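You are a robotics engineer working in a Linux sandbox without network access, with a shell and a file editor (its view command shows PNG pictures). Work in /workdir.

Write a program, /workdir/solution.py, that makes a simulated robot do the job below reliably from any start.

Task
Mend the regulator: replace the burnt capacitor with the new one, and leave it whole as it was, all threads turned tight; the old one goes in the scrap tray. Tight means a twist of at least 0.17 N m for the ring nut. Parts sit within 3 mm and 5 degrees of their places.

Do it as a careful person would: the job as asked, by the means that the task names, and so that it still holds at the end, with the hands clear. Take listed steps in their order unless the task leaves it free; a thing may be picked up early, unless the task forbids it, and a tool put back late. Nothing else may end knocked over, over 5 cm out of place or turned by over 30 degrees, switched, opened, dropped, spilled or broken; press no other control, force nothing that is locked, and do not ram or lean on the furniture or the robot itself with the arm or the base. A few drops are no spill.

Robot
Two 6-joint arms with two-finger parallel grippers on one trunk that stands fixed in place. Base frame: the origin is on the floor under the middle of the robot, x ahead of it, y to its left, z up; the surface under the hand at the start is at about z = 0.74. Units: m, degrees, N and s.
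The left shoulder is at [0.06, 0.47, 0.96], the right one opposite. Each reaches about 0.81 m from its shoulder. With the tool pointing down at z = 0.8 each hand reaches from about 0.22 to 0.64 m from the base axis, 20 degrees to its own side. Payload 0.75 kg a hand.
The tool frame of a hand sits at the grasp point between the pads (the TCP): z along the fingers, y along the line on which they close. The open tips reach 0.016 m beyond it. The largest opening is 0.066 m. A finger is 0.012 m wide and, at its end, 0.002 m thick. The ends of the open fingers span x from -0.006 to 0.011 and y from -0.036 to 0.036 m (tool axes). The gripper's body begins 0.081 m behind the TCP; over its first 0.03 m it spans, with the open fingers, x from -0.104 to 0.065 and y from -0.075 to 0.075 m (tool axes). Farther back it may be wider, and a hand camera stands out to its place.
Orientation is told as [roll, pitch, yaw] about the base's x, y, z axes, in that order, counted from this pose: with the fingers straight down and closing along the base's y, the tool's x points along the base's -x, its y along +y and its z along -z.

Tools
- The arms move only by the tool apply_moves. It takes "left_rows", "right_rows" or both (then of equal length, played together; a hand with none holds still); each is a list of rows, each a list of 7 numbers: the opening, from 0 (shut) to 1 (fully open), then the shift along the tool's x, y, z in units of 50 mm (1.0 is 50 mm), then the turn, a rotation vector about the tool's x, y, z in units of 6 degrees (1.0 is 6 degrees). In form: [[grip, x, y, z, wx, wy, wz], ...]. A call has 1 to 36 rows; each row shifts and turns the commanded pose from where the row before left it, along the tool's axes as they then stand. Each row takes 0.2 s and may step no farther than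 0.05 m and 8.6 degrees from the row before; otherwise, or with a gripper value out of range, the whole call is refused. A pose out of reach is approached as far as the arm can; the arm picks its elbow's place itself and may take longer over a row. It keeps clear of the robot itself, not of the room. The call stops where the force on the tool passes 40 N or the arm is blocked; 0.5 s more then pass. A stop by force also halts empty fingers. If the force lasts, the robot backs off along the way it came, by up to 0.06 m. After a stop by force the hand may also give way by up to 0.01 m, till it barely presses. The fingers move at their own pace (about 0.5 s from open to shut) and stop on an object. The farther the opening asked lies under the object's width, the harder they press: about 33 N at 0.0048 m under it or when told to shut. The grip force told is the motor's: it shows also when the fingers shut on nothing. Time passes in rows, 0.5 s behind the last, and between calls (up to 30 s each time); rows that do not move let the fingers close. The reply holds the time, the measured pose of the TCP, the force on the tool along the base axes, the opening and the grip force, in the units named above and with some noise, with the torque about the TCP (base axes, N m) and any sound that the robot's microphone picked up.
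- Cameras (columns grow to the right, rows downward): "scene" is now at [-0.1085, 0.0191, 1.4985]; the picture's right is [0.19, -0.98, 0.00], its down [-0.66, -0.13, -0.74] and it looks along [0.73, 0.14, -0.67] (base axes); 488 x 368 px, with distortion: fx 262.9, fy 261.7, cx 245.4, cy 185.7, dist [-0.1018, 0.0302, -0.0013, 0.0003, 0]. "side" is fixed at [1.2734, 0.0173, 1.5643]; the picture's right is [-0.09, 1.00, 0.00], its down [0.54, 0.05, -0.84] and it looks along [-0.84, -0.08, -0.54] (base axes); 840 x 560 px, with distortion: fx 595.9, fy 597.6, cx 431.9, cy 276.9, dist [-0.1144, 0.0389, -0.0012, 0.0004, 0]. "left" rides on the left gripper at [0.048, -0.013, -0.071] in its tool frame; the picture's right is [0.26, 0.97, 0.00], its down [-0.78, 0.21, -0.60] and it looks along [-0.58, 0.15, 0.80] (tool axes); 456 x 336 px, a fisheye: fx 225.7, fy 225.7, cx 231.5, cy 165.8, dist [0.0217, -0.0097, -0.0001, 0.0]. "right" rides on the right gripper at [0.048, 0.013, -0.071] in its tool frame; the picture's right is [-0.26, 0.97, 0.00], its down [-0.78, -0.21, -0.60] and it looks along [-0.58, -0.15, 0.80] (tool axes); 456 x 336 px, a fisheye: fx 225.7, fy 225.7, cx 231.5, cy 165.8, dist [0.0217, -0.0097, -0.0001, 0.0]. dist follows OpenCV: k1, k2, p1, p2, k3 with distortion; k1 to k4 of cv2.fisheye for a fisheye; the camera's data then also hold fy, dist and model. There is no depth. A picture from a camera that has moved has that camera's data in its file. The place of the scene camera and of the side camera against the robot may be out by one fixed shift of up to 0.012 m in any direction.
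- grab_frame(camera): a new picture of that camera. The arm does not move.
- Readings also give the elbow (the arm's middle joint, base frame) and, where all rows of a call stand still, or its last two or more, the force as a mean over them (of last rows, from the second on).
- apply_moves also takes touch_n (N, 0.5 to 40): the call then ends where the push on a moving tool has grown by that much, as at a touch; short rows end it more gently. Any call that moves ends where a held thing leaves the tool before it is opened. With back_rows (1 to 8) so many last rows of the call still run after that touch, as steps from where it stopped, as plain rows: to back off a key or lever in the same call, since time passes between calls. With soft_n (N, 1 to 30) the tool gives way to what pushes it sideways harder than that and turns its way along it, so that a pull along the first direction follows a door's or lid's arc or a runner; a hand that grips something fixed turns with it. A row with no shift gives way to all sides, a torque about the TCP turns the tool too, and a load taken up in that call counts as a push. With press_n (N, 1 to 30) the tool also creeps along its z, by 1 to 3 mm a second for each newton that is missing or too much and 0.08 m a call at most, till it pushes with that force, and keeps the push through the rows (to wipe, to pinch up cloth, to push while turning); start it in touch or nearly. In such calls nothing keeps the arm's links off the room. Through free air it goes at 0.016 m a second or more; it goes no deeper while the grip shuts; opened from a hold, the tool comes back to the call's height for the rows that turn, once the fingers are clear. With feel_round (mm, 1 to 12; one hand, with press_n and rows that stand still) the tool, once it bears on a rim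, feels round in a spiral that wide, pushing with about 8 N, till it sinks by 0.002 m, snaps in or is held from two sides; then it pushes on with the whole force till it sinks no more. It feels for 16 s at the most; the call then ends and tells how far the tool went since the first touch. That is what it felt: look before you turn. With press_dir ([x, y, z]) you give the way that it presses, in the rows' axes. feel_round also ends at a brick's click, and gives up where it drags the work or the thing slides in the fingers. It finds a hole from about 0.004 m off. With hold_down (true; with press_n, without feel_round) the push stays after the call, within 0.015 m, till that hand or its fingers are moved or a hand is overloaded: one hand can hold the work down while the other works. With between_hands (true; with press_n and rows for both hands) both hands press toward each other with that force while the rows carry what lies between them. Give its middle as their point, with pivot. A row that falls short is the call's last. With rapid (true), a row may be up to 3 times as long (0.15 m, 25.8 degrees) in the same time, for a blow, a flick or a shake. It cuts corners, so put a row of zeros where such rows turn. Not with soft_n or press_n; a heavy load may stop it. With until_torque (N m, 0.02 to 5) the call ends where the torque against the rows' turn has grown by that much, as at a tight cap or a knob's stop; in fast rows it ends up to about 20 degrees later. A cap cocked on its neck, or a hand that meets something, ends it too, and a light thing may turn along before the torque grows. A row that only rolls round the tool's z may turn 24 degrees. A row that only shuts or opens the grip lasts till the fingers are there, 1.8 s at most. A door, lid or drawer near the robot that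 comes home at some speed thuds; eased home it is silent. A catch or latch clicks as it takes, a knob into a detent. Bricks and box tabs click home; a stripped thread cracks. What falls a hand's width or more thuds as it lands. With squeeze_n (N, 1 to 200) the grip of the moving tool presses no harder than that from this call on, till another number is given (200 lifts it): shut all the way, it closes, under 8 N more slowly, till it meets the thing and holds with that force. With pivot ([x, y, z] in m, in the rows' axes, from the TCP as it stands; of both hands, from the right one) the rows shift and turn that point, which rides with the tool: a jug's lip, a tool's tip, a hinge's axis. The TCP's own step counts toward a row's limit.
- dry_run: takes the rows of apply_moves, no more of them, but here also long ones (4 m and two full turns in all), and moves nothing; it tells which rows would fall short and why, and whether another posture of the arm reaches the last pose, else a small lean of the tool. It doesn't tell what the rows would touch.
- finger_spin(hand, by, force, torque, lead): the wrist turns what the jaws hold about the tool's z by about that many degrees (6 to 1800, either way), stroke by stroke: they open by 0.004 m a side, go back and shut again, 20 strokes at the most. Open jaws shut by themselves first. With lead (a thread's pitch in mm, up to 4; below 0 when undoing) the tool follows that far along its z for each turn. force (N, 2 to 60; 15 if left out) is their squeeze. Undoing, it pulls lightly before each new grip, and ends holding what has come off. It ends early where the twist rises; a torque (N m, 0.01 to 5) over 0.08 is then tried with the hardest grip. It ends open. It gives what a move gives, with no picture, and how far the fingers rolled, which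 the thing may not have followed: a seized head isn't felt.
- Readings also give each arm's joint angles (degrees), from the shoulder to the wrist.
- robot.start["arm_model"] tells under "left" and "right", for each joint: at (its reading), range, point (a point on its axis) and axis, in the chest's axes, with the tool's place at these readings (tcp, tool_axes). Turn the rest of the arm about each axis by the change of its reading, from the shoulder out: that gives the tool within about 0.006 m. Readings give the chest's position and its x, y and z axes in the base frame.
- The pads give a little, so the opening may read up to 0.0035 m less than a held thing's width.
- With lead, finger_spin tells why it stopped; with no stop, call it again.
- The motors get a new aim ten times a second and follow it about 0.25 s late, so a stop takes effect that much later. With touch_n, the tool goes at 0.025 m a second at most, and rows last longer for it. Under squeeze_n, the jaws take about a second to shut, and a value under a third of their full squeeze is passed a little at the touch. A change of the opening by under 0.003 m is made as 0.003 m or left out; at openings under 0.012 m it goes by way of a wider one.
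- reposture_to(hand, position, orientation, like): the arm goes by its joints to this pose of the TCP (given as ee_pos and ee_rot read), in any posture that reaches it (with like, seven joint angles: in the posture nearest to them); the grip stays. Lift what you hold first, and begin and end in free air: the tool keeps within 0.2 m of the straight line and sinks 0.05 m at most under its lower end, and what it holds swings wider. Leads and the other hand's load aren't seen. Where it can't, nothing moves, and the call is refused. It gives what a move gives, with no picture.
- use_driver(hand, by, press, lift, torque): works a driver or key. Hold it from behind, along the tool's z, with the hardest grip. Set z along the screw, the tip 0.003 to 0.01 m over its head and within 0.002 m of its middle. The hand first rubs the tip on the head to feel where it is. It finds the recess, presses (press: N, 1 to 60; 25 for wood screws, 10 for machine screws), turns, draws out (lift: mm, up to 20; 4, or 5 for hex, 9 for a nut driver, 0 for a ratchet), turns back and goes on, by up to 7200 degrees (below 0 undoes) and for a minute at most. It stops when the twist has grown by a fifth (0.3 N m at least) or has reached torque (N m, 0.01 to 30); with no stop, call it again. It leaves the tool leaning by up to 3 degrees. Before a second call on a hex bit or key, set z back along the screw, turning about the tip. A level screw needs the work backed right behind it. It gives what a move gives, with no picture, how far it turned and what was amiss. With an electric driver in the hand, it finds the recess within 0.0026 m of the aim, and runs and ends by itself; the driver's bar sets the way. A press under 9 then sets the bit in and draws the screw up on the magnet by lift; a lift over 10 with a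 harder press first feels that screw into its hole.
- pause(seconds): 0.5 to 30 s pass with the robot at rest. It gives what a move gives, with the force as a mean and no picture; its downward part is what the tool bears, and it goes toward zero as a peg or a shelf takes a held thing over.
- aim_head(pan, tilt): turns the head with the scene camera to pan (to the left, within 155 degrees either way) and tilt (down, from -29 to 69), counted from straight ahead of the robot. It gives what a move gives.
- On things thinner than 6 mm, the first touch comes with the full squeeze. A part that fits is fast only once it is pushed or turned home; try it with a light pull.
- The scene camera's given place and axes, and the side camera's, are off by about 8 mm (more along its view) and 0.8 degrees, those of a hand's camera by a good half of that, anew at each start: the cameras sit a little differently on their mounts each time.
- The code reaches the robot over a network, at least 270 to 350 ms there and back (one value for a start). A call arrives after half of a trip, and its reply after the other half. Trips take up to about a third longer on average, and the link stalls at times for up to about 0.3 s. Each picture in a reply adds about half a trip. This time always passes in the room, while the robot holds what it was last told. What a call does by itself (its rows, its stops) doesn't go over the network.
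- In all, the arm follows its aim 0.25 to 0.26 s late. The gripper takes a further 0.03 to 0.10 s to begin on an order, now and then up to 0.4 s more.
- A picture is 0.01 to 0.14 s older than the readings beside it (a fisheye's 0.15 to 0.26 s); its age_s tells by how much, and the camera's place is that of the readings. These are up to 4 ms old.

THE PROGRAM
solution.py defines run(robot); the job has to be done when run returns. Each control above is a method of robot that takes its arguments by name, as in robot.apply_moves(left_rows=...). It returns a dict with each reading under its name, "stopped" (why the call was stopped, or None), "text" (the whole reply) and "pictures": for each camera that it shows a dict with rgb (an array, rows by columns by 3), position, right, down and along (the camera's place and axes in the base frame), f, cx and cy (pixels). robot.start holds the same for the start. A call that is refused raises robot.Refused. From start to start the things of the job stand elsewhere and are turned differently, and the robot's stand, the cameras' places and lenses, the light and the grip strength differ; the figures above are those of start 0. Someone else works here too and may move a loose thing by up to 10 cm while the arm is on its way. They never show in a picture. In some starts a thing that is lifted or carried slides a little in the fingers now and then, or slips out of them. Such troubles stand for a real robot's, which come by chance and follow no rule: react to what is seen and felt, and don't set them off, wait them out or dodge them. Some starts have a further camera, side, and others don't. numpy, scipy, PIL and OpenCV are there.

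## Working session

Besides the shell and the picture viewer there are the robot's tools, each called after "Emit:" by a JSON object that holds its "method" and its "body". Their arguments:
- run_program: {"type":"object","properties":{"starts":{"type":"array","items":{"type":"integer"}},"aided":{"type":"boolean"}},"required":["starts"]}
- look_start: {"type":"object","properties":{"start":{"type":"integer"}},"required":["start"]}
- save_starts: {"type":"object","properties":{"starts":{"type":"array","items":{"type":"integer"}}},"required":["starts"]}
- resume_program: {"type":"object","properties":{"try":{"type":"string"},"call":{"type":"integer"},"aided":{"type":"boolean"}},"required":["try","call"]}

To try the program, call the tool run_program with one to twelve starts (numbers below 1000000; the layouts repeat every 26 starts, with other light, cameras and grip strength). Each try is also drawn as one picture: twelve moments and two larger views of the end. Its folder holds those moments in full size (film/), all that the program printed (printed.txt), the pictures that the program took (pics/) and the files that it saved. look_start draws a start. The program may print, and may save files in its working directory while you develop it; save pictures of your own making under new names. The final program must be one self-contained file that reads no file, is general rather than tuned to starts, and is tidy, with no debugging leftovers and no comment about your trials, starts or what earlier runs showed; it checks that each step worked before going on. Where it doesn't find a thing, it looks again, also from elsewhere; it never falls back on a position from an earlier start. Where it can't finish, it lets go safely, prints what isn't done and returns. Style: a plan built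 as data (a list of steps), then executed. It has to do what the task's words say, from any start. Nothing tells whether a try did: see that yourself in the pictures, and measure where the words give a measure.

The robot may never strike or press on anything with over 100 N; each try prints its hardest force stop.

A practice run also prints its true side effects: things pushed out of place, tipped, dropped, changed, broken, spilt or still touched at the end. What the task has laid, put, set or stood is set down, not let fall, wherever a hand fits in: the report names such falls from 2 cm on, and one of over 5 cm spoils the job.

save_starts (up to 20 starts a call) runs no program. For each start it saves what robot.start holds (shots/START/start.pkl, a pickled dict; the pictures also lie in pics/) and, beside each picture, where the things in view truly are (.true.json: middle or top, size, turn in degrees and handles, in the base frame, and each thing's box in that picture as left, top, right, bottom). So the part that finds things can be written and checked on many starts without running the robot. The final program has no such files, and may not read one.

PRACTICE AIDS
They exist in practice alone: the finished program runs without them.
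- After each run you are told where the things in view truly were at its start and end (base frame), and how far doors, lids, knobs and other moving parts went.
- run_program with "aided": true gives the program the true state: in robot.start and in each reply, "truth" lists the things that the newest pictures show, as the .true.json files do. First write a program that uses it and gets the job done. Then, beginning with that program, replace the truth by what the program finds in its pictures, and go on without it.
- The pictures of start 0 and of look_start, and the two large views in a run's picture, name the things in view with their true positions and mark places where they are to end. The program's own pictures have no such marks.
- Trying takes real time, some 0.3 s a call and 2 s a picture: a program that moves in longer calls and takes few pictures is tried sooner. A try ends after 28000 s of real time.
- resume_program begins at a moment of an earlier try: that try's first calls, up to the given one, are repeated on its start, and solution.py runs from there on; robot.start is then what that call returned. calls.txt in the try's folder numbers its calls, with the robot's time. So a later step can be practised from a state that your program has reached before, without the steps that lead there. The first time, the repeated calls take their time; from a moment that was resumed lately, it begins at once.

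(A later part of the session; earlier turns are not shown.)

```bash
cd /workdir; ls; ls dev; wc -l dev/*.py; cat dev/mk.sh
```

```text
dev
pics
runs
shots
solution.py
start0
v
b1.py
bundle.py
cams014.pkl
dbg.py
e1.py
e2.py
e3.py
e4.py
e5.py
e6.py
f.sh
f1.py
fing.pkl
fing.py
g.sh
g1.py
harness.py
j1.py
kin0.py
lib0.py
lib1.py
m1.py
mk.sh
mont.py
off.py
show.py
sub.py
t1.py
t10.py
t11.py
t12.py
t13.py
t14.py
t2.py
t20.py
t21.py
t22.py
t23.py
t3.py
t4.py
t5.py
t6.py
t7.py
t8.py
t9.py
trk0.py
v1.py
vis0.py
w1.py
x0.py
x1.py
   158 dev/b1.py
    40 dev/bundle.py
    19 dev/dbg.py
    20 dev/e1.py
    18 dev/e2.py
    19 dev/e3.py
    12 dev/e4.py
    19 dev/e5.py
    13 dev/e6.py
    55 dev/f1.py
    71 dev/fing.py
    87 dev/g1.py
    95 dev/harness.py
   252 dev/j1.py
    29 dev/kin0.py
    44 dev/lib0.py
    38 dev/lib1.py
   185 dev/m1.py
    11 dev/mont.py
    18 dev/off.py
    14 dev/show.py
     6 dev/sub.py
     7 dev/t1.py
    16 dev/t10.py
    30 dev/t11.py
    11 dev/t12.py
    11 dev/t13.py
    16 dev/t14.py
    13 dev/t2.py
    20 dev/t20.py
    18 dev/t21.py
    15 dev/t22.py
    50 dev/t23.py
    11 dev/t3.py
     9 dev/t4.py
    26 dev/t5.py
    10 dev/t6.py
    27 dev/t7.py
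    23 dev/t8.py
    14 dev/t9.py
    60 dev/trk0.py
   316 dev/v1.py
    39 dev/vis0.py
    43 dev/w1.py
    66 dev/x0.py
    12 dev/x1.py
  2086 total
cd /workdir/dev; cat g1.py v1.py f1.py m1.py w1.py b1.py j1.py harness.py "$@" > ../solution.py
```

```bash
cd /workdir/dev; cat g1.py v1.py
```

```text
import copy
import itertools

import cv2
import numpy as np
from scipy.ndimage import map_coordinates
from scipy.spatial.transform import Rotation

MM = 0.001
UP = np.array([0.0, 0.0, 1.0])


# ---------------------------------------------------------------- poses (4 x 4 matrices)

def frame(p=(0, 0, 0), R=np.eye(3)):
    T = np.eye(4)
    T[:3, :3], T[:3, 3] = R, p
    return T


def shift(x=0.0, y=0.0, z=0.0):
    return frame((x, y, z))


def turn(axis, degrees):
    return frame(R=Rotation.from_euler(axis, degrees, degrees=True).as_matrix())


def inv(T):
    return frame(-T[:3, :3].T @ T[:3, 3], T[:3, :3].T)


def apply(T, points):
    return np.asarray(points) @ T[:3, :3].T + T[:3, 3]


def unit(v):
    return v / (np.linalg.norm(v, axis=-1, keepdims=True) + 1e-12)


def rotvec(R):
    return Rotation.from_matrix(R).as_rotvec()


def nudged(T, d):
    """T shifted by d[:3] and turned by d[3:] about its own origin, both in the outer axes."""
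    return frame(T[:3, 3] + d[:3], Rotation.from_rotvec(d[3:]).as_matrix() @ T[:3, :3])


def between(A, B):
    """The nudge that takes A to B."""
    return np.r_[B[:3, 3] - A[:3, 3], rotvec(B[:3, :3] @ A[:3, :3].T)]


def gap(A, B):
    """Distance (m) and angle (degrees) between two poses."""
    d = between(A, B)
    return np.linalg.norm(d[:3]), np.degrees(np.linalg.norm(d[3:]))


def yaw_of(T):
    return np.degrees(np.arctan2(T[1, 0] - T[0, 1], T[0, 0] + T[1, 1]))


def tilt_of(T):
    return np.degrees(np.arccos(np.clip(T[2, 2], -1, 1)))


def standing(x, y, z, yaw):
    return shift(x, y, z) @ turn('z', yaw)


def wrap(degrees, period=360.0):
    return (degrees + period / 2) % period - period / 2


def nearest_rotation(M):
    u, _, vt = np.linalg.svd(np.asarray(M, float))
    return u @ vt


def spread(mm, degrees):
    """Standard deviations of a pose, as a nudge."""
    return np.r_[np.broadcast_to(mm, 3) * MM, np.radians(np.broadcast_to(degrees, 3))]


DOWN = frame(R=np.diag([-1.0, 1.0, -1.0]))


# ---------------------------------------------------------------- pictures

def features(rgb):
    """Log brightness and two log colour ratios; shadows hardly change the ratios."""
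    v = np.log(np.asarray(rgb, np.float32) + 20.0)
    return np.stack([v.mean(-1), 4 * (v[..., 0] - v[..., 1]), 3 * (v[..., 1] - v[..., 2])], -1)


COLOURS = {
    'unknown': (128, 128, 128), 'table': (200, 170, 128), 'board': (150, 126, 110), 'cream': (215, 213, 185),
    'slate': (80, 84, 92), 'black': (42, 42, 44), 'brass': (175, 135, 55), 'red': (200, 52, 52),
    'green': (58, 118, 78), 'white': (225, 223, 210), 'blue': (45, 85, 160), 'steel': (150, 150, 150),
    'board edge': (110, 88, 62), 'brown': (125, 82, 58),
}
MATERIALS = list(COLOURS)
SHADES = features(np.array(list(COLOURS.values())))


class Picture:
    def __init__(self, data):
        self.data = data
        self.rgb = np.asarray(data['rgb'])
        self.size = self.rgb.shape[:2]
        self.smooth = cv2.GaussianBlur(self.rgb.astype(np.float32), (0, 0), 0.7)
        self.told = frame(data['position'], nearest_rotation(np.array([data[k] for k in ('right', 'down', 'along')]).T))
        self.blocked = np.zeros(self.size, bool)
        if data['model'] == 'fisheye':
            v, u = np.indices(self.size)
            self.blocked = np.hypot(u - data['cx'], v - data['cy']) > 1.04 * data['f']

    def project(self, X):
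        """Pixels of points that are given in the camera's axes."""
        d, k = self.data, self.data['dist']
        if d['model'] == 'fisheye':
            r = np.hypot(X[..., 0], X[..., 1]) + 1e-12
            th = np.arctan2(r, X[..., 2])
            t2 = np.minimum(th * th, 3.0)
            s = th * (1 + t2 * (k[0] + t2 * (k[1] + t2 * (k[2] + t2 * k[3])))) / r
            a, b = X[..., 0] * s, X[..., 1] * s
        else:
            z = np.maximum(X[..., 2], 1e-3)
            x, y = X[..., 0] / z, X[..., 1] / z
            r2 = np.minimum(x * x + y * y, 4.0)
            s = 1 + r2 * (k[0] + r2 * (k[1] + r2 * k[4]))
            a = x * s + 2 * k[2] * x * y + k[3] * (r2 + 2 * x * x)
            b = y * s + k[2] * (r2 + 2 * y * y) + 2 * k[3] * x * y
        return np.stack([d['f'] * a + d['cx'], d['fy'] * b + d['cy']], -1)

    def open_at(self, uv):
        """Which pixels lie inside the picture and clear of the fingers."""
        u, v = np.round(uv[..., 0]).astype(int), np.round(uv[..., 1]).astype(int)
        inside = (u > 2) & (u < self.size[1] - 3) & (v > 2) & (v < self.size[0] - 3)
        return inside & ~self.blocked[np.where(inside, v, 0), np.where(inside, u, 0)]

    def hiding(self, hulls):
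        """This picture with the convex hulls of some sets of points (in the camera's axes) blocked out."""
        mask, t = np.zeros(self.size, np.uint8), np.linspace(0, 1, 6)[:, None, None, None]
        for corners in hulls:
            points = (corners[None, :, None] * t + corners[None, None, :] * (1 - t)).reshape(-1, 3)
            points = points[points[:, 2] > 0.005]
            if len(points):
                cv2.fillConvexPoly(mask, cv2.convexHull(np.round(self.project(points)).astype(np.int32)), 1)
        pic = copy.copy(self)
        pic.blocked = self.blocked | (cv2.dilate(mask, np.ones((5, 5), np.uint8)) > 0)
        return pic

    def sample(self, uv):
        flat = uv.reshape(-1, uv.shape[-2], 2).astype(np.float32)
        return cv2.remap(self.smooth, flat, None, cv2.INTER_LINEAR, borderMode=cv2.BORDER_REPLICATE).reshape(*uv.shape[:-1], 3)


# ---------------------------------------------------------------- shapes (sizes in mm)

def corners(lo, hi):
    return np.array(list(itertools.product(*zip(lo, hi))))


class Box:
    """A block. Its edges are sampled every step (never, if that is 0), leaving out rounded corners."""

    def __init__(self, x, y, z, material, step=3.0, sides=None, corner=0.0):
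        self.lo, self.hi = np.array([x, y, z], float).T * MM
        self.materials = np.array([MATERIALS.index(m) for m in (sides or material, sides or material, material)])
        points, along = [np.zeros((0, 3))], [np.zeros((0, 3))]
        for a in range(0 if not step else 2 if corner else 3):
            lo, hi = self.lo[a] + corner * MM, self.hi[a] - corner * MM
            n = max(1, int((hi - lo) / (step * MM)))
            for i in (self.lo, self.hi):
                for j in (self.lo, self.hi):
                    p = np.empty((n, 3))
                    p[:, a] = lo + (np.arange(n) + 0.5) / n * (hi - lo)
                    p[:, (a + 1) % 3], p[:, (a + 2) % 3] = i[(a + 1) % 3], j[(a + 2) % 3]
                    points.append(p)
                    along.append(np.tile(np.eye(3)[a], (n, 1)))
        self.points, self.along = np.vstack(points), np.vstack(along)

    def edges(self, eye):
        return self.points, self.along

    def hit(self, eye, rays):
        rays = np.where(abs(rays) < 1e-9, 1e-9, rays)
        a, b = (self.lo - eye) / rays, (self.hi - eye) / rays
        near = np.minimum(a, b)
        t = near.max(1)
        return np.where((t < np.maximum(a, b).min(1)) & (t > 0), t, np.inf), near.argmax(1)


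class Drum:
    """An upright cylinder."""

    def __init__(self, radius, z, material, step=1.5, x=0.0):
        self.centre, self.radius, self.z = np.array([x, 0.0]) * MM, radius * MM, np.array(z, float) * MM
        self.materials, self.step = np.full(3, MATERIALS.index(material)), step

    def edges(self, eye):
        if not self.step:
            return np.zeros((0, 3)), np.zeros((0, 3))
        n = max(8, int(2 * np.pi * self.radius / (self.step * MM)))
        m = max(1, int((self.z[1] - self.z[0]) / (self.step * MM)))
        ring = np.arange(n) * 2 * np.pi / n
        d = eye[:2] - self.centre
        side = np.arctan2(d[1], d[0]) + np.array([-1, 1]) * np.arccos(min(1.0, self.radius / (np.hypot(*d) + 1e-9)))
        a = np.r_[ring, ring, np.repeat(side, m)]
        z = np.r_[np.repeat(self.z, n), np.tile(self.z[0] + (np.arange(m) + 0.5) / m * (self.z[1] - self.z[0]), 2)]
        along = np.c_[-np.sin(a), np.cos(a), 0 * a]
        along[2 * n:] = UP
        return np.c_[self.centre + self.radius * np.c_[np.cos(a), np.sin(a)], z], along

    def hit(self, eye, rays):
        o = eye[:2] - self.centre
        a, b = (rays[:, :2] ** 2).sum(1) + 1e-12, rays[:, :2] @ o
        disc = b * b - a * (o @ o - self.radius ** 2)
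        root = np.sqrt(np.maximum(disc, 0))
        caps = (self.z - eye[2]) / np.where(abs(rays[:, 2:]) < 1e-9, 1e-9, rays[:, 2:])
        wall = (-b - root) / a
        t = np.maximum(wall, caps.min(1))
        inside = (disc > 0) & (t < np.minimum((-b + root) / a, caps.max(1))) & (t > 0)
        return np.where(inside, t, np.inf), np.where(wall == t, 0, 2)


class Placed:
    """A shape at a pose within a larger whole."""

    def __init__(self, shape, pose):
        self.shape, self.pose, self.back, self.materials = shape, pose, inv(pose), shape.materials

    def edges(self, eye):
        points, along = self.shape.edges(apply(self.back, eye))
        return apply(self.pose, points), along @ self.pose[:3, :3].T

    def hit(self, eye, rays):
        return self.shape.hit(apply(self.back, eye), rays @ self.pose[:3, :3])


def cast(scene, eye, rays):
    """Range, material and a face number of what each ray meets first. A scene is a list of (shapes, pose)."""
    depth, material, face = np.full(len(rays), np.inf), np.zeros(len(rays), int), np.zeros(len(rays), int)
    for shapes, pose in scene:
        o, r = apply(inv(pose), eye), rays @ pose[:3, :3]
        for shape in shapes:
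            t, f = shape.hit(o, r)
            nearer = t < depth
            depth[nearer], material[nearer], face[nearer] = t[nearer], shape.materials[f[nearer]], f[nearer]
    return depth, material, face


# ---------------------------------------------------------------- finding things by their edges

def outline(pic, camera, shapes, pose, scene, clip=True):
    """The edge points of some shapes that the camera should see, in the shapes' axes, with the way that
    they run and the change of colour across them (zero where it isn't known)."""
    eye = camera[:3, 3]
    parts = [s.edges(apply(inv(pose), eye)) for s in shapes]
    P, D = np.vstack([p for p, _ in parts]), np.vstack([d for _, d in parts])
    if clip:
        keep = pic.open_at(pic.project(apply(inv(camera) @ pose, P)))
        P, D = P[keep], D[keep]
    if not len(P):
        return P, D, D
    rays = apply(pose, P) - eye
    dist = np.linalg.norm(rays, axis=1)
    rays = unit(rays)
    across = np.cross(rays, D @ pose[:3, :3].T)
    n, wide = len(P), 1.2 / pic.data['f'] * unit(across)
    depth, material, face = (v.reshape(3, n) for v in cast(scene, eye, np.vstack([rays + wide, rays - wide, rays])))
    jump = abs(np.minimum(depth[0], 9) - np.minimum(depth[1], 9)) > 0.03 * dist
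    step = (material[0] != material[1]) | (face[0] != face[1]) | jump
    keep = (depth[2] > dist - 0.7 * MM) & step & (np.linalg.norm(across, axis=1) > 0.15) & (depth[:2].min(0) > 0.9 * dist)
    change = (SHADES[material[0]] - SHADES[material[1]]) * (material[:2] > 0).all(0)[:, None]
    return P[keep], D[keep], change[keep]


def image_edges(pic, T, P, D):
    """Pixels, tangents and normals of edge points under the pose T (shapes in the camera's axes)."""
    X = apply(T, P)
    uv = pic.project(X)
    tangent = unit(pic.project(X + 1e-4 * D @ T[:3, :3].T) - uv)
    return uv, tangent, np.c_[-tangent[:, 1], tangent[:, 0]]


def likeness(step, change):
    """How much a measured colour step looks like the edge that is expected: 0 to 1."""
    size = np.linalg.norm(change, axis=-1)
    along = (step * unit(change)).sum(-1)
    cosine = along / (np.linalg.norm(step, axis=-1) + 1e-6)
    known = np.tanh(np.maximum(along, 0) / (0.1 + 0.25 * size)) * np.clip(cosine / 0.6, 0, 1)
    return np.where(size > 0, known, 0.5 * np.tanh(abs(step[..., 0]) / 0.12))


def match_edges(pic, uv, tangent, normal, change, reach):
    """For each point, the best edge within reach along its normal: its place in the picture and its likeness."""
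    s = np.arange(-2 * reach - 4, 2 * reach + 5) / 2
    line = uv[:, None] + s[None, :, None] * normal[:, None]
    colour = sum(pic.sample(line + k * tangent[:, None]) for k in (-1.3, 0, 1.3)) / 3
    shade = features(colour)
    like = likeness(shade[:, 8:] - shade[:, :-8], change[:, None]) * pic.open_at(line[:, 4:-4])
    strength = np.linalg.norm(colour[:, 4:-2] - colour[:, 2:-4], axis=-1)
    mid, s, rows = strength[:, 1:-1], s[4:-4], np.arange(len(uv))
    like = like * ((mid >= strength[:, 2:]) & (mid > strength[:, :-2]))
    i = (like * np.sqrt(mid / (mid.max(1, keepdims=True) + 1e-6)) * np.exp(-0.5 * (s / reach) ** 2)).argmax(1)
    a, b, c = (strength[rows, i + k] for k in range(3))
    offset = s[i] + 0.5 * np.clip(0.5 * (a - c) / np.minimum(a - 2 * b + c, -1e-9), -1, 1)
    return uv + offset[:, None] * normal, like[rows, i]


def agreement(pic, camera, shapes, pose, scene):
    """How well the picture bears out some shapes at a pose (0 to 1), and on how many points that rests.
    Edges of every direction have to agree, so that a thing that has slid along its length scores low."""
    P, D, change = outline(pic, camera, shapes, pose, scene)
    if len(P) < 12:
        return 0.0, len(P)
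    uv, tangent, normal = image_edges(pic, inv(camera) @ pose, P, D)
    target, like = match_edges(pic, uv, tangent, normal, change, 2)
    hit = like * np.exp(-0.5 * ((target - uv) ** 2).sum(1) / 1.2 ** 2)
    glare = (pic.sample(uv[:, None] + [[-2], [2]] * normal[:, None])[..., 1] > 232).all(1)
    best = np.maximum(hit, np.where(glare, 0.25, np.where(change.any(1), 1.0, 0.5)))
    angles = np.arange(12) * np.pi / 12
    share = (normal @ [np.cos(angles), np.sin(angles)]) ** 4 + 0.02
    return float((hit.sum() / best.sum() + (hit @ share / (best @ share)).min()) / 2), len(P)


class Fit:
    """One rigid thing in a fit: its shapes, its pose, and where it is believed to be, with what spread."""

    def __init__(self, shapes, pose, sigma):
        self.shapes, self.pose, self.prior, self.sigma, self.error = shapes, pose, pose, sigma, sigma


def refine(pic, tool, mount, things, backdrop, reaches):
    """Moves the tool (a Fit that carries the camera at mount) and the things till their edges lie on the picture's."""
    fits = [tool] + things
    for reach in reaches:
        scene = [(t.shapes, t.pose) for t in things] + backdrop
        found = []
        for t in things:
            P, D, change = outline(pic, tool.pose @ mount, t.shapes, t.pose, scene)
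            if len(P):
                uv, tangent, normal = image_edges(pic, inv(tool.pose @ mount) @ t.pose, P, D)
                found.append((t, P, normal, *match_edges(pic, uv, tangent, normal, change, reach)))
        for _ in range(3):
            weight = np.concatenate([f.sigma for f in fits]) ** -2.0
            A, b = np.diag(weight), weight * np.concatenate([between(f.pose, f.prior) for f in fits])
            view = inv(tool.pose @ mount)
            for t, P, normal, target, like in found:
                W = apply(t.pose, P)
                uv = pic.project(apply(view, W))
                miss = ((target - uv) * normal).sum(1)
                g = np.stack([((pic.project(apply(view, W + 1e-5 * e)) - uv) * normal).sum(1) / 1e-5 for e in np.eye(3)], 1)
                J, k = np.zeros((len(P), len(b))), 6 * fits.index(t)
                J[:, :6] = -np.c_[g, np.cross(W - tool.pose[:3, 3], g)]
                J[:, k:k + 6] = np.c_[g, np.cross(W - t.pose[:3, 3], g)]
                w = like ** 2 / (1 + (miss / (0.3 * reach)) ** 2) / (0.75 * reach) ** 2
                A += J.T @ (J * w[:, None])
                b += J.T @ (w * miss)
            cov = np.linalg.inv(A)
            for f, d, e in zip(fits, (cov @ b).reshape(-1, 6), np.sqrt(np.diag(cov)).reshape(-1, 6)):
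                f.pose, f.error = nudged(f.pose, d), e


def scan(pic, camera, shapes, around, radius, swing, backdrop, allowed, count=4):
    """Scores and likeliest poses of a thing at allowed places within a radius and a swing of yaw (degrees) of a pose."""
    eye, view = camera[:3, 3], inv(camera)
    far = np.linalg.norm(around[:3, 3] - eye)
    size = max(np.linalg.norm(s.edges(eye)[0][:, :2], axis=1).max(initial=0) for s in shapes)
    pixels = np.clip(0.3 * size * pic.data['f'] / far, 1.5, 3.5)
    fine, shade = pixels * far / pic.data['f'], features(cv2.GaussianBlur(pic.smooth, (0, 0), 0.3 * pixels))
    n = int(np.ceil(min(radius, 0.15 * far) / fine))
    square = lambda k: np.mgrid[-k:k + 1, -k:k + 1].reshape(2, -1).T
    offsets, tile = fine * square(n), fine * (2 * n + 1)
    turns = int(np.radians(swing) * size / fine)
    found = []
    for centre in tile * square(int(round(radius / tile))):
        moves = centre + offsets
        moves = moves[(np.linalg.norm(moves, axis=1) <= radius) & allowed(around[:3, 3] + moves @ np.eye(2, 3))]
        outlined = None
        for yaw in np.linspace(-swing, swing, 2 * turns + 3)[1:-1] if len(moves) else []:
            pose = nudged(around, np.r_[centre, 0, 0, 0, np.radians(yaw)])
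            if outlined is None or yaw > outlined + 25:
                edges = outline(pic, camera, shapes, pose, [(shapes, pose)] + backdrop, clip=False)
                known = np.flatnonzero(edges[2].any(1))
                P, D, change = (e[known[::len(known) // 70 + 1]] for e in edges)
                outlined = yaw
            if len(P) < 12:
                continue
            normal = 0.7 * pixels * image_edges(pic, view @ pose, P, D)[2]
            uv = pic.project((apply(view @ pose, P) + ((moves - centre) @ view[:3, :2].T)[:, None]).astype(np.float32))
            sides = [cv2.remap(shade, (uv + k * normal).astype(np.float32), None, cv2.INTER_NEAREST) for k in (1, -1)]
            score = np.where(pic.open_at(uv), likeness(sides[0] - sides[1], change), 0.2).mean(1)
            found += [(score[i], nudged(pose, np.r_[moves[i] - centre, 0, 0, 0, 0])) for i in np.argsort(score)[-2:]]
    best = []
    for score, pose in sorted(found, key=lambda f: -f[0])[:200]:
        if len(best) < count and all(gap(pose, b)[0] > 2.5 * fine for _, b in best):
            best.append((score, pose))
    return best
```

```bash
cd /workdir/dev; cat f1.py m1.py w1.py
```

```text
# ---------------------------------------------------------------- the fingers in a hand's own camera

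# Corners of a finger in the tool's axes (mm), y counted from its pad: far edge, tip, near edge.
FINGER_LINES = [((-21.1, 5.6, -40.0), (-0.9, 0.0, 16.0), 24), ((-0.9, 0.0, 16.0), (8.7, 0.1, 16.1), 5),
                ((8.7, 2.1, 16.3), (15.1, 15.3, -15.0), 14)]
FINGER_HULLS = [
    [(-0.9, 0, 16), (8.7, 0, 16.2), (8.7, 2.1, 16.3), (-29, 7, -60), (-29, 22, -60), (15.5, 3.2, -17), (15.5, 16, -17),
     (15.5, 7, -54), (15.5, 20, -54)],
    [(16 + 9 * np.cos(a), y, -39 + 9 * np.sin(a)) for a in np.arange(12) * np.pi / 6 for y in (4, 23.5)]
    + [(x, y, -66) for x in (-20, 22) for y in (7, 25)],
]


def finger_edges(width):
    P, D = [], []
    for side in (-1, 1):
        for a, b, n in FINGER_LINES:
            a, b = np.array(a) * MM, np.array(b) * MM
            margin = min(0.25, 2 * MM / np.linalg.norm(b - a))
            P.append((a + np.linspace(margin, 1 - margin, n)[:, None] * (b - a) + [0, width / 2, 0]) * [1, side, 1])
            D.append(np.tile(unit(b - a) * [1, side, 1] * side, (n, 1)))
    return np.vstack(P), np.vstack(D)


def without_fingers(pic, mount, width):
    return pic.hiding(apply(inv(mount), (np.array(hull) * MM + [0, width / 2, 0]) * [1, side, 1])
                      for side in (-1, 1) for hull in FINGER_HULLS)


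def fit_mount(pic, nominal, width):
    """Where the camera sits on the tool, from the outlines of the dark fingers. Also gives the share that matched."""
    P, D = finger_edges(width)
    value = cv2.GaussianBlur(pic.rgb.max(2).astype(np.float32), (0, 0), 0.7)
    weight, mount, rows = spread(4.5, 0.4) ** -2.0, nominal, np.arange(len(P))
    for reach in (36, 20, 10, 5, 3):
        uv, _, normal = image_edges(pic, inv(mount), P, D)
        s = np.arange(-reach - 3, reach + 3.01, 0.25)
        line = uv[:, None] - s[None, :, None] * normal[:, None]
        profile = map_coordinates(value, [line[..., 1], line[..., 0]], order=1, mode='nearest')
        rise = profile[:, 8:] - profile[:, :-8]
        inside = np.pad(profile, ((0, 0), (8, 0)), mode='edge')[:, :rise.shape[1]]
        score = rise * np.clip((100 - inside) / 30, 0.01, 1)
        i = np.clip(score.argmax(1), 2, rise.shape[1] - 3)
        a, b, c = rise[rows, i - 2], rise[rows, i], rise[rows, i + 2]
        offset = s[i + 4] + 0.5 * np.clip(0.5 * (a - c) / np.minimum(a - 2 * b + c, -1e-9), -1, 1)
        target, like = uv - offset[:, None] * normal, np.clip(score[rows, i] / 25, 0, 1)
        for soften in (4, 2, 1, 1):
            uv = pic.project(apply(inv(mount), P))
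            miss = ((target - uv) * normal).sum(1)
            J = np.stack([((pic.project(apply(inv(nudged(mount, 1e-5 * e)), P)) - uv) * normal).sum(1) / 1e-5 for e in np.eye(6)], 1)
            w = like / (1 + (miss / (0.12 * reach * soften)) ** 2) / (0.15 * reach) ** 2
            mount = nudged(mount, np.linalg.solve(J.T @ (J * w[:, None]) + np.diag(weight), J.T @ (w * miss) + weight * between(mount, nominal)))
    return mount, float((like * (abs(miss) < 0.8)).mean())


# ---------------------------------------------------------------- arms

JOINTS = [0, 1, 3, 4, 5, 6]
WRIST, REACH = 0.2, 0.57
OPENING = 0.066
GIVE = np.radians([0.3, 0.32, 0.28, 0.4, 0.4, 0.0])
DRAG = np.radians([[-0.04, -1.07, -0.38, -0.04, -0.1, 0.0], [0.04, 0.59, 0.35, 0.04, 0.1, 0.0]])


class Arm:
    """The kinematics of one arm."""

    def __init__(self, start, side):
        model = start['arm_model'][side]
        chest = frame(start['chest position'], nearest_rotation(np.array(start['chest axes']).T))
        self.at, self.range = np.radians(model['at'])[JOINTS], np.radians(model['range'])[JOINTS]
        self.points = apply(chest, np.array(model['point'])[JOINTS])
        self.axes = unit(np.array(model['axis'])[JOINTS]) @ chest[:3, :3].T
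        self.tool = chest @ frame(model['tcp'], nearest_rotation(np.array(model['tool_axes']).T))
        self.shoulder = self.points[1]

    def chain(self, q):
        """The tool's pose and its Jacobian."""
        R, t, axes, points = np.eye(3), np.zeros(3), np.empty((6, 3)), np.empty((6, 3))
        for j in range(6):
            axes[j], points[j] = R @ self.axes[j], R @ self.points[j] + t
            R = R @ cv2.Rodrigues(self.axes[j] * (q[j] - self.at[j]))[0]
            t = points[j] - R @ self.points[j]
        T = frame(t, R) @ self.tool
        return T, np.vstack([np.cross(axes, T[:3, 3] - points).T, axes.T])

    def forward(self, q):
        return self.chain(q)[0]

    def solve(self, T, q):
        for _ in range(25):
            now, J = self.chain(q)
            miss = between(now, T)
            if abs(miss).max() < 2e-6:
                break
            step = np.linalg.solve(J.T @ J + 1e-5 * np.eye(6), J.T @ miss)
            q = q + step * min(1.0, 0.3 / abs(step).max())
        return q

    def stretch(self, T):
        """How far the wrist is from the shoulder with the tool at T."""
        return np.linalg.norm(apply(T, [0, 0, -WRIST]) - self.shoulder)


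def line(A, B, step, degrees=5.5):
    """Poses on the straight way from A to B, without A."""
    dist, angle = gap(A, B)
    n = max(1, int(np.ceil(max(dist / step, angle / degrees))))
    return [nudged(A, between(A, B) * (i + 1) / n) for i in range(n)]


class Hand:
    """Moves one hand to true poses, making up for the joints' friction and for the offsets that its camera finds."""

    def __init__(self, link, start, side):
        self.link, self.side, self.arm = link, side, Arm(start, side)
        self.offset, self.usual, self.looks = np.zeros(6), np.zeros(6), 0
        self.drag, self.grip = DRAG.copy(), 1.0
        self.update(start)
        pic = Picture(start['pictures'][side])
        self.mount = fit_mount(pic, inv(self.read) @ pic.told, self.width)[0]

    def update(self, reply):
        value = lambda name: np.array(reply[f'{self.side}_{name}'], float)
        self.read = frame(value('ee_pos'), Rotation.from_euler('xyz', value('ee_rot'), degrees=True).as_matrix()) @ DOWN
        self.q = self.arm.solve(self.read, np.radians(value('joint angles'))[JOINTS])
        self.force, self.torque = value('wrist_force'), value('ft_torque')
        self.width, self.squeeze = float(value('width')), float(value('grasp_force'))

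    @property
    def pose(self):
        return self.arm.forward(self.q + self.offset)

    def belief(self):
        """Where the tool should be before a picture tells more: at the place last found, and turned as it usually is."""
        sigma = (spread(8, 3), spread(4, 1.5), spread(3, (0.6, 0.6, 1.0)))[min(self.looks, 2)]
        return Fit(None, frame(self.pose[:3, 3], self.arm.forward(self.q + self.usual)[:3, :3]), sigma)

    def found_at(self, pose):
        self.offset = self.arm.solve(pose, self.q + self.offset) - self.q
        self.usual = self.usual + (self.offset - self.usual) / np.clip(self.looks, 1, 5)
        self.looks += 1

    def strain(self, pose):
        """Above 1 where a pose is out of the arm's reach or too near the end of a joint's range."""
        q = self.arm.solve(pose, self.q + self.offset) - self.offset
        room = np.minimum(q - self.arm.range[:, 0], self.arm.range[:, 1] - q).min()
        return max(self.arm.stretch(pose) / REACH, 1.1 - room)

    def lead(self):
        """How far each joint's aim lies beyond the joint, judged by its motor's torque."""
        T, J = self.arm.chain(self.q)
        lever = J[:3, :3].T - np.cross(J[3:, :3].T, WRIST * T[:3, 2])
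        return -GIVE * np.r_[lever @ self.force, J[3:, 3:].T @ self.torque]

    def rows(self, path, grip, push):
        """Rows that take the hand along a path of true poses and end with a push, and each joint's last travel."""
        q, lead = self.q, self.lead()
        aims, travel = [self.arm.forward(q + lead)], np.zeros(6)
        for i, pose in enumerate(path):
            step = self.arm.solve(pose, q + self.offset) - self.offset - q
            travel = np.where(step * travel > 0, travel + step, step)
            lead = lead + (np.where(step > 0, self.drag[1], self.drag[0]) - lead) * np.minimum(0.85, abs(travel) / np.radians(0.15))
            if i == 0:
                aims += line(aims[-1], self.arm.forward(q + lead), 0.04)
            q = q + step
            aims += line(aims[-1], self.arm.forward(q + lead), 0.048, 8.0)
        if push is not None:
            strain = GIVE * (self.arm.chain(q)[1][:3].T @ push)
            lead = lead + (np.where(strain > 0, self.drag[1], self.drag[0]) - lead) * np.minimum(1, abs(strain) / np.radians(0.3))
            aims += line(aims[-1], self.arm.forward(q + lead + strain), 0.005)
        return steps(aims, grip), travel

    def send(self, rows, **options):
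        for i in range(0, len(rows), 36):
            reply = self.link.call('apply_moves', **{self.side + '_rows': rows[i:i + 36]}, **options)
            if reply['stopped']:
                break
        self.grip = rows[-1][0]
        return reply['stopped']

    def move(self, *poses, grip=None, step=0.03, push=None, **options):
        """Goes through the poses; tells why it was stopped, if it was."""
        path = [self.pose]
        for pose in poses:
            path += line(path[-1], pose, step)
        rows, travel = self.rows(path[1:], self.grip if grip is None else grip, push)
        stopped = self.send(rows + [row(rows[-1][0])] * 2, **options)
        if not stopped and not options and push is None:
            seen = np.clip(self.lead(), DRAG[0] - np.radians(0.5), DRAG[1] + np.radians(0.5))
            for k, moved in enumerate((travel < -np.radians(1), travel > np.radians(1))):
                self.drag[k, 1:3] += 0.5 * (moved * (seen - self.drag[k]))[1:3]
        return stopped

    def settle(self, pose, mm=0.8, tries=5, **options):
        """Goes to a pose and corrects till the hand reads it."""
        for _ in range(tries):
            stopped = self.move(pose, **options)
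            dist, angle = gap(self.pose, pose)
            if stopped or (dist < mm * MM and angle < 0.6 * mm):
                break
        return stopped

    def ease(self):
        """Takes the strain out of the joints, so that the hand doesn't jump when it lets go."""
        aim = self.arm.forward(self.q + self.lead())
        return self.send(steps([aim] + line(aim, self.arm.forward(self.q), 0.01), self.grip))

    def roll(self, degrees, step=20.0, **options):
        """Rolls about the tool's own axis, clockwise as seen from the wrist."""
        n = int(np.ceil(abs(degrees) / step))
        return self.send([row(self.grip, spin=(0, 0, np.radians(degrees) / n))] * n, **options)

    def fingers(self, width, **options):
        return self.send([row(min(1.0, width / OPENING))], **options)


def row(grip, move=(0, 0, 0), spin=(0, 0, 0)):
    return [float(v) for v in (grip, *np.divide(move, 0.05), *np.degrees(spin) / 6)]


def steps(aims, grip):
    return [row(grip, s[:3, 3], rotvec(s[:3, :3])) for s in (inv(a) @ b for a, b in zip(aims, aims[1:]))]


class Link:
    """Passes calls to the robot and their readings to the hands."""

    def __init__(self, robot):
        self.robot = robot
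        self.hands = [Hand(self, robot.start, side) for side in ('left', 'right')]

    def call(self, name, **arguments):
        reply = getattr(self.robot, name)(**arguments)
        for hand in self.hands:
            if hand.side + '_ee_pos' in reply:
                hand.update(reply)
        return reply


# ---------------------------------------------------------------- the things of the job

TABLE_TOP, BOARD_TOP = 0.74, 0.764
SHAFT, SOCKET = 30.0, -22.0


def walls(x, y, height, thick, floor, material, **options):
    """An open box."""
    return [Box(a, b, (0, height), material, **options) for a, b in (
        ((-x, x), (y - thick, y)), ((-x, x), (-y, thick - y)), ((x - thick, x), (-y, y)), ((-x, thick - x), (-y, y)))
    ] + [Box((-x, x), (-y, y), (0, floor), material, 0)]


# Each thing's origin is the middle of its foot; x runs along the regulator, toward its knob.
SHAPES = {
    'table': [Box((-2000, 2000), (-2000, 2000), (-10, 0), 'table', 0)],
    'board': [Box((-300, 300), (-160, 160), (0, 24), 'board', 8, 'board edge')],
    'tray': [Box((-55, 55), (-44.3, 44.3), (0, 24), 'red', corner=10), Box((-30, 30), (-44.5, -44), (5, 20), 'white', 0)],
    'regulator': walls(60, 29, 11, 2.8, 2, 'slate') + [
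        Box((-49, 49), (-25, 25), (2, 5), 'green'), Box((-34.9, -9.1), (-21.9, 21.9), (5, 16), 'white', 2),
        Box((-47.7, -38.5), (-12, 12), (5, 14), 'blue', 2), Drum(13, (5, 29.5), 'black', 2, SHAFT),
        Drum(9.5, (29, 38), 'black', 0, SHAFT), Drum(6.2, (38, 51), 'white', 1.5, SHAFT), Drum(2.9, (51, 62), 'white', 1.5, SHAFT)],
    'cover': [Box((-60.2, 60.2), (-29.2, 29.2), (0, 31), 'cream')],
    'nut': [Drum(12.4, (0, 8.6), 'brass')],
    'knob': [Drum(14.5, (0, 14.7), 'black'), Box((-1.2, 1.2), (-14, -3), (14.5, 15.2), 'white', 1.0)],
    'burnt capacitor': [Box((-9, 9), (-18, 18), (5, 31), 'brown', 1.5)],
    'new capacitor': [Box((-9, 9), (-18, 18), (5, 31), 'black', 1.5)],
}
SIZES = {'board': (600, 320, 24), 'tray': (110, 90, 25), 'regulator': (120, 58, 40), 'cover': (120, 58, 31), 'nut': (25, 25, 9),
         'knob': (30, 30, 16), 'burnt capacitor': (18, 36, 31), 'new capacitor': (18, 36, 31)}
RAISED = {'new capacitor': 2 * MM}
SEATS = {name: shift(x * MM, 0, z * MM) for name, x, z in (
    ('cover', 0, 11), ('nut', SHAFT, 42), ('knob', SHAFT, 53), ('burnt capacitor', SOCKET, 6), ('new capacitor', SOCKET, 6))}


def gripper_shapes(width):
    """A rough hull of a gripper in its tool's axes, to tell what it hides from the other hand's camera."""
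    w = width / 2 / MM
    return [Box(x, (-y, y), z, 'unknown', 0) for x, y, z in (
        ((-8, 13), w + 8, (0, 18)), ((-15, 17), w + 16, (-20, 0)), ((-32, 27), w + 26, (-70, -20)),
        ((-32, 32), 78, (-120, -62)), ((-106, 67), 35, (-200, -78)))]
```

```bash
cd /workdir/dev; cat b1.py
```

```text
class Thing:
    """A rigid thing. Its seat is its pose on its host: the regulator, a hand, or the room (None)."""

    def __init__(self, name):
        self.name, self.shapes = name, SHAPES[name]
        self.host, self.seat, self.sigma = None, None, on_surface(12, 6)

    @property
    def pose(self):
        return self.seat if self.host is None else self.host.pose @ self.seat

    @property
    def root(self):
        return self.host.root if isinstance(self.host, Thing) else self

    @property
    def hull(self):
        size = np.array(SIZES[self.name]) * MM
        return apply(self.pose, corners(size * [-0.5, -0.5, 0], size * [0.5, 0.5, 1]))

    def covers(self, points, margin=0.0):
        """Which points lie over or under this thing."""
        return (abs(apply(inv(self.pose), points)[..., :2]) < np.array(SIZES[self.name][:2]) * MM / 2 + margin).all(-1)

    def put(self, pose, host=None):
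        self.host, self.seat = host, pose if host is None else inv(host.pose) @ pose


SEEN, SURE = 0.3, 0.45
FIXED = spread(0.01, 0.01)


def on_surface(mm, degrees):
    return spread((mm, mm, 0.01), (0.01, 0.01, degrees))


class Bench:
    """What is known of the things, kept up to date from pictures."""

    def __init__(self, link):
        self.link = link
        self.things = {name: Thing(name) for name in SHAPES}
        self['table'].put(shift(z=TABLE_TOP))
        for name in ('cover', 'nut', 'knob', 'burnt capacitor'):
            self.seat(self[name])

    def __getitem__(self, name):
        return self.things[name]

    def seat(self, part):
        part.host, part.seat = self['regulator'], SEATS[part.name]

    def whole(self, thing):
        """The shapes of a thing and of all that sits on it."""
        return thing.shapes + [Placed(s, t.seat) for t in self.things.values() if t.host is thing for s in t.shapes]

    def held(self, hand):
        return next((t for t in self.things.values() if t.host is hand), None)

    def loose(self):
        return [t for t in self.things.values() if t.host is None and t.seat is not None and t.name != 'table']

    def scene(self, viewer, without=()):
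        """All that is known to be there, as a camera on the viewer (a hand or None) would see it."""
        things = [t for t in self.things.values() if t.root is t and t.seat is not None and t not in without]
        return ([(self.whole(t), t.pose) for t in things]
                + [(gripper_shapes(h.width), h.pose) for h in self.link.hands if h is not viewer])

    def level(self, points):
        """The height of the board or the table under some points."""
        on_board = self['board'].seat is not None and self['board'].covers(points)
        return np.where(on_board, BOARD_TOP, TABLE_TOP)

    def free(self, points, margin, but):
        """Which points keep a margin from the loose things."""
        clear = np.ones(np.shape(points)[:-1], bool)
        for t in self.loose():
            if t is not but and t.name != 'board':
                clear &= ~t.covers(points, margin)
        return clear

    def picture(self, hand):
        camera = hand.side if hand else 'scene'
        pic = Picture(self.link.call('grab_frame', camera=camera)['pictures'][camera])
        return without_fingers(pic, hand.mount, hand.width) if hand else pic

    def search(self, pic, camera, thing, around, radius, swing, viewer=None, levels=(BOARD_TOP, TABLE_TOP)):
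        """The likeliest pose of a thing near a given one, and how well it agrees with the picture."""
        shapes, backdrop = self.whole(thing), self.scene(viewer, [thing])
        ground = [(t.shapes, t.pose) for t in (self['table'], self['board']) if t.seat is not None and t is not thing]
        known = [t.hull for t in self.things.values() if t.root.seat is not None and t.root is not thing and t.name not in ('table', 'board')]
        known += [apply(h.pose, corners(b.lo, b.hi)) for h in self.link.hands if h is not viewer for b in gripper_shapes(h.width)]
        rest = pic.hiding(apply(inv(camera), hull) for hull in known)
        best, most = (around, 0.0), 0.0
        for z in levels:
            allowed = lambda p: (thing.name == 'board') | (self.level(p) == z) & self.free(p, 0.005, thing)
            start = standing(*around[:2, 3], z + RAISED.get(thing.name, 0), yaw_of(around))
            for rough, pose in scan(rest, camera, shapes, start, radius, swing, ground, allowed):
                fit, eye = Fit(shapes, pose, on_surface(10, 10)), Fit(None, camera, spread((0.01, 0.01, 5), 0.7))
                refine(pic, eye, np.eye(4), [fit], backdrop, (5, 3, 2))
                score = agreement(pic, eye.pose, shapes, fit.pose, backdrop + [(shapes, fit.pose)])[0]
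                if rough * score > most:
                    seen = camera @ inv(eye.pose) @ fit.pose
                    best, most = (standing(*seen[:2, 3], start[2, 3], yaw_of(seen)), score), rough * score
        return best

    def align(self, pic, hand, start, reaches):
        """Fits the hand and the things in its view to a picture. Gives the hand's fit, and each seen thing's fit and agreement."""
        near = [t for t in self.loose() if t.name == 'board' or gap(t.pose, hand.pose)[0] < 0.35]
        while True:
            tool = hand.belief()
            tool.pose = start
            fits = {t: Fit(self.whole(t), t.pose, t.sigma) for t in near}
            backdrop = self.scene(hand, near)
            refine(pic, tool, hand.mount, list(fits.values()), backdrop, reaches)
            scene = backdrop + [(f.shapes, f.pose) for f in fits.values()]
            scores = {t: agreement(pic, tool.pose @ hand.mount, f.shapes, f.pose, scene)[0] for t, f in fits.items()}
            if all(scores[t] >= SEEN for t in near):
                return tool, fits, scores
            near = [t for t in near if scores[t] >= SEEN]

    def check_grip(self, pic, hand):
        """Finds how the held thing sits in the fingers, where it may have slid or swung."""
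        thing = self.held(hand)
        shapes, back = self.whole(thing), inv(hand.pose)
        backdrop = [(s, back @ pose) for s, pose in self.scene(hand, [thing])]
        fit = Fit(shapes, thing.seat, spread((1.5, 0.3, 1.5), (0.5, 2, 5 if thing.name == 'knob' else 0.5)))
        refine(pic, Fit(None, np.eye(4), FIXED), hand.mount, [fit], backdrop, (8, 5, 3, 2, 2))
        score = agreement(pic, hand.mount, shapes, fit.pose, backdrop + [(shapes, fit.pose)])[0]
        if score >= SEEN:
            thing.seat = fit.pose
        return score

    def look(self, hand, target, radius=0.13):
        """Takes a picture with a hand's camera and corrects the places of the hand and of the things. Tells if the target was seen."""
        pic = self.picture(hand)
        if self.held(hand):
            self.check_grip(pic, hand)
        camera, first = hand.pose @ hand.mount, not hand.looks
        starts, reaches = [hand.pose], (22, 14, 9, 5, 3, 2, 2) if first else (9, 6, 4, 3, 2, 2)
        if first:
            found = self.search(pic, camera, target, target.pose, 0.06, 15, hand, [self.level(target.pose[:3, 3])])[0]
            starts.append(target.pose @ inv(found) @ hand.pose)
        tool, fits, scores = max((self.align(pic, hand, s, reaches) for s in starts), key=lambda a: sum(a[2].values()))
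        if scores.get(target, 0) < SURE and radius:
            pose, score = self.search(pic, tool.pose @ hand.mount, target, target.pose, radius, 50, hand)
            if score > max(SEEN, scores.get(target, 0)) + 0.05:
                target.put(pose)
                target.sigma = on_surface(8, 5)
                tool, fits, scores = self.align(pic, hand, tool.pose, reaches)
        for thing, fit in fits.items():
            thing.put(standing(*fit.pose[:2, 3], thing.pose[2, 3], yaw_of(fit.pose)))
            thing.sigma = np.maximum(fit.error, on_surface(0.5, 0.3) if thing.name == 'board' else on_surface(2, 2))
        if fits:
            hand.found_at(tool.pose)
        return target in fits
```

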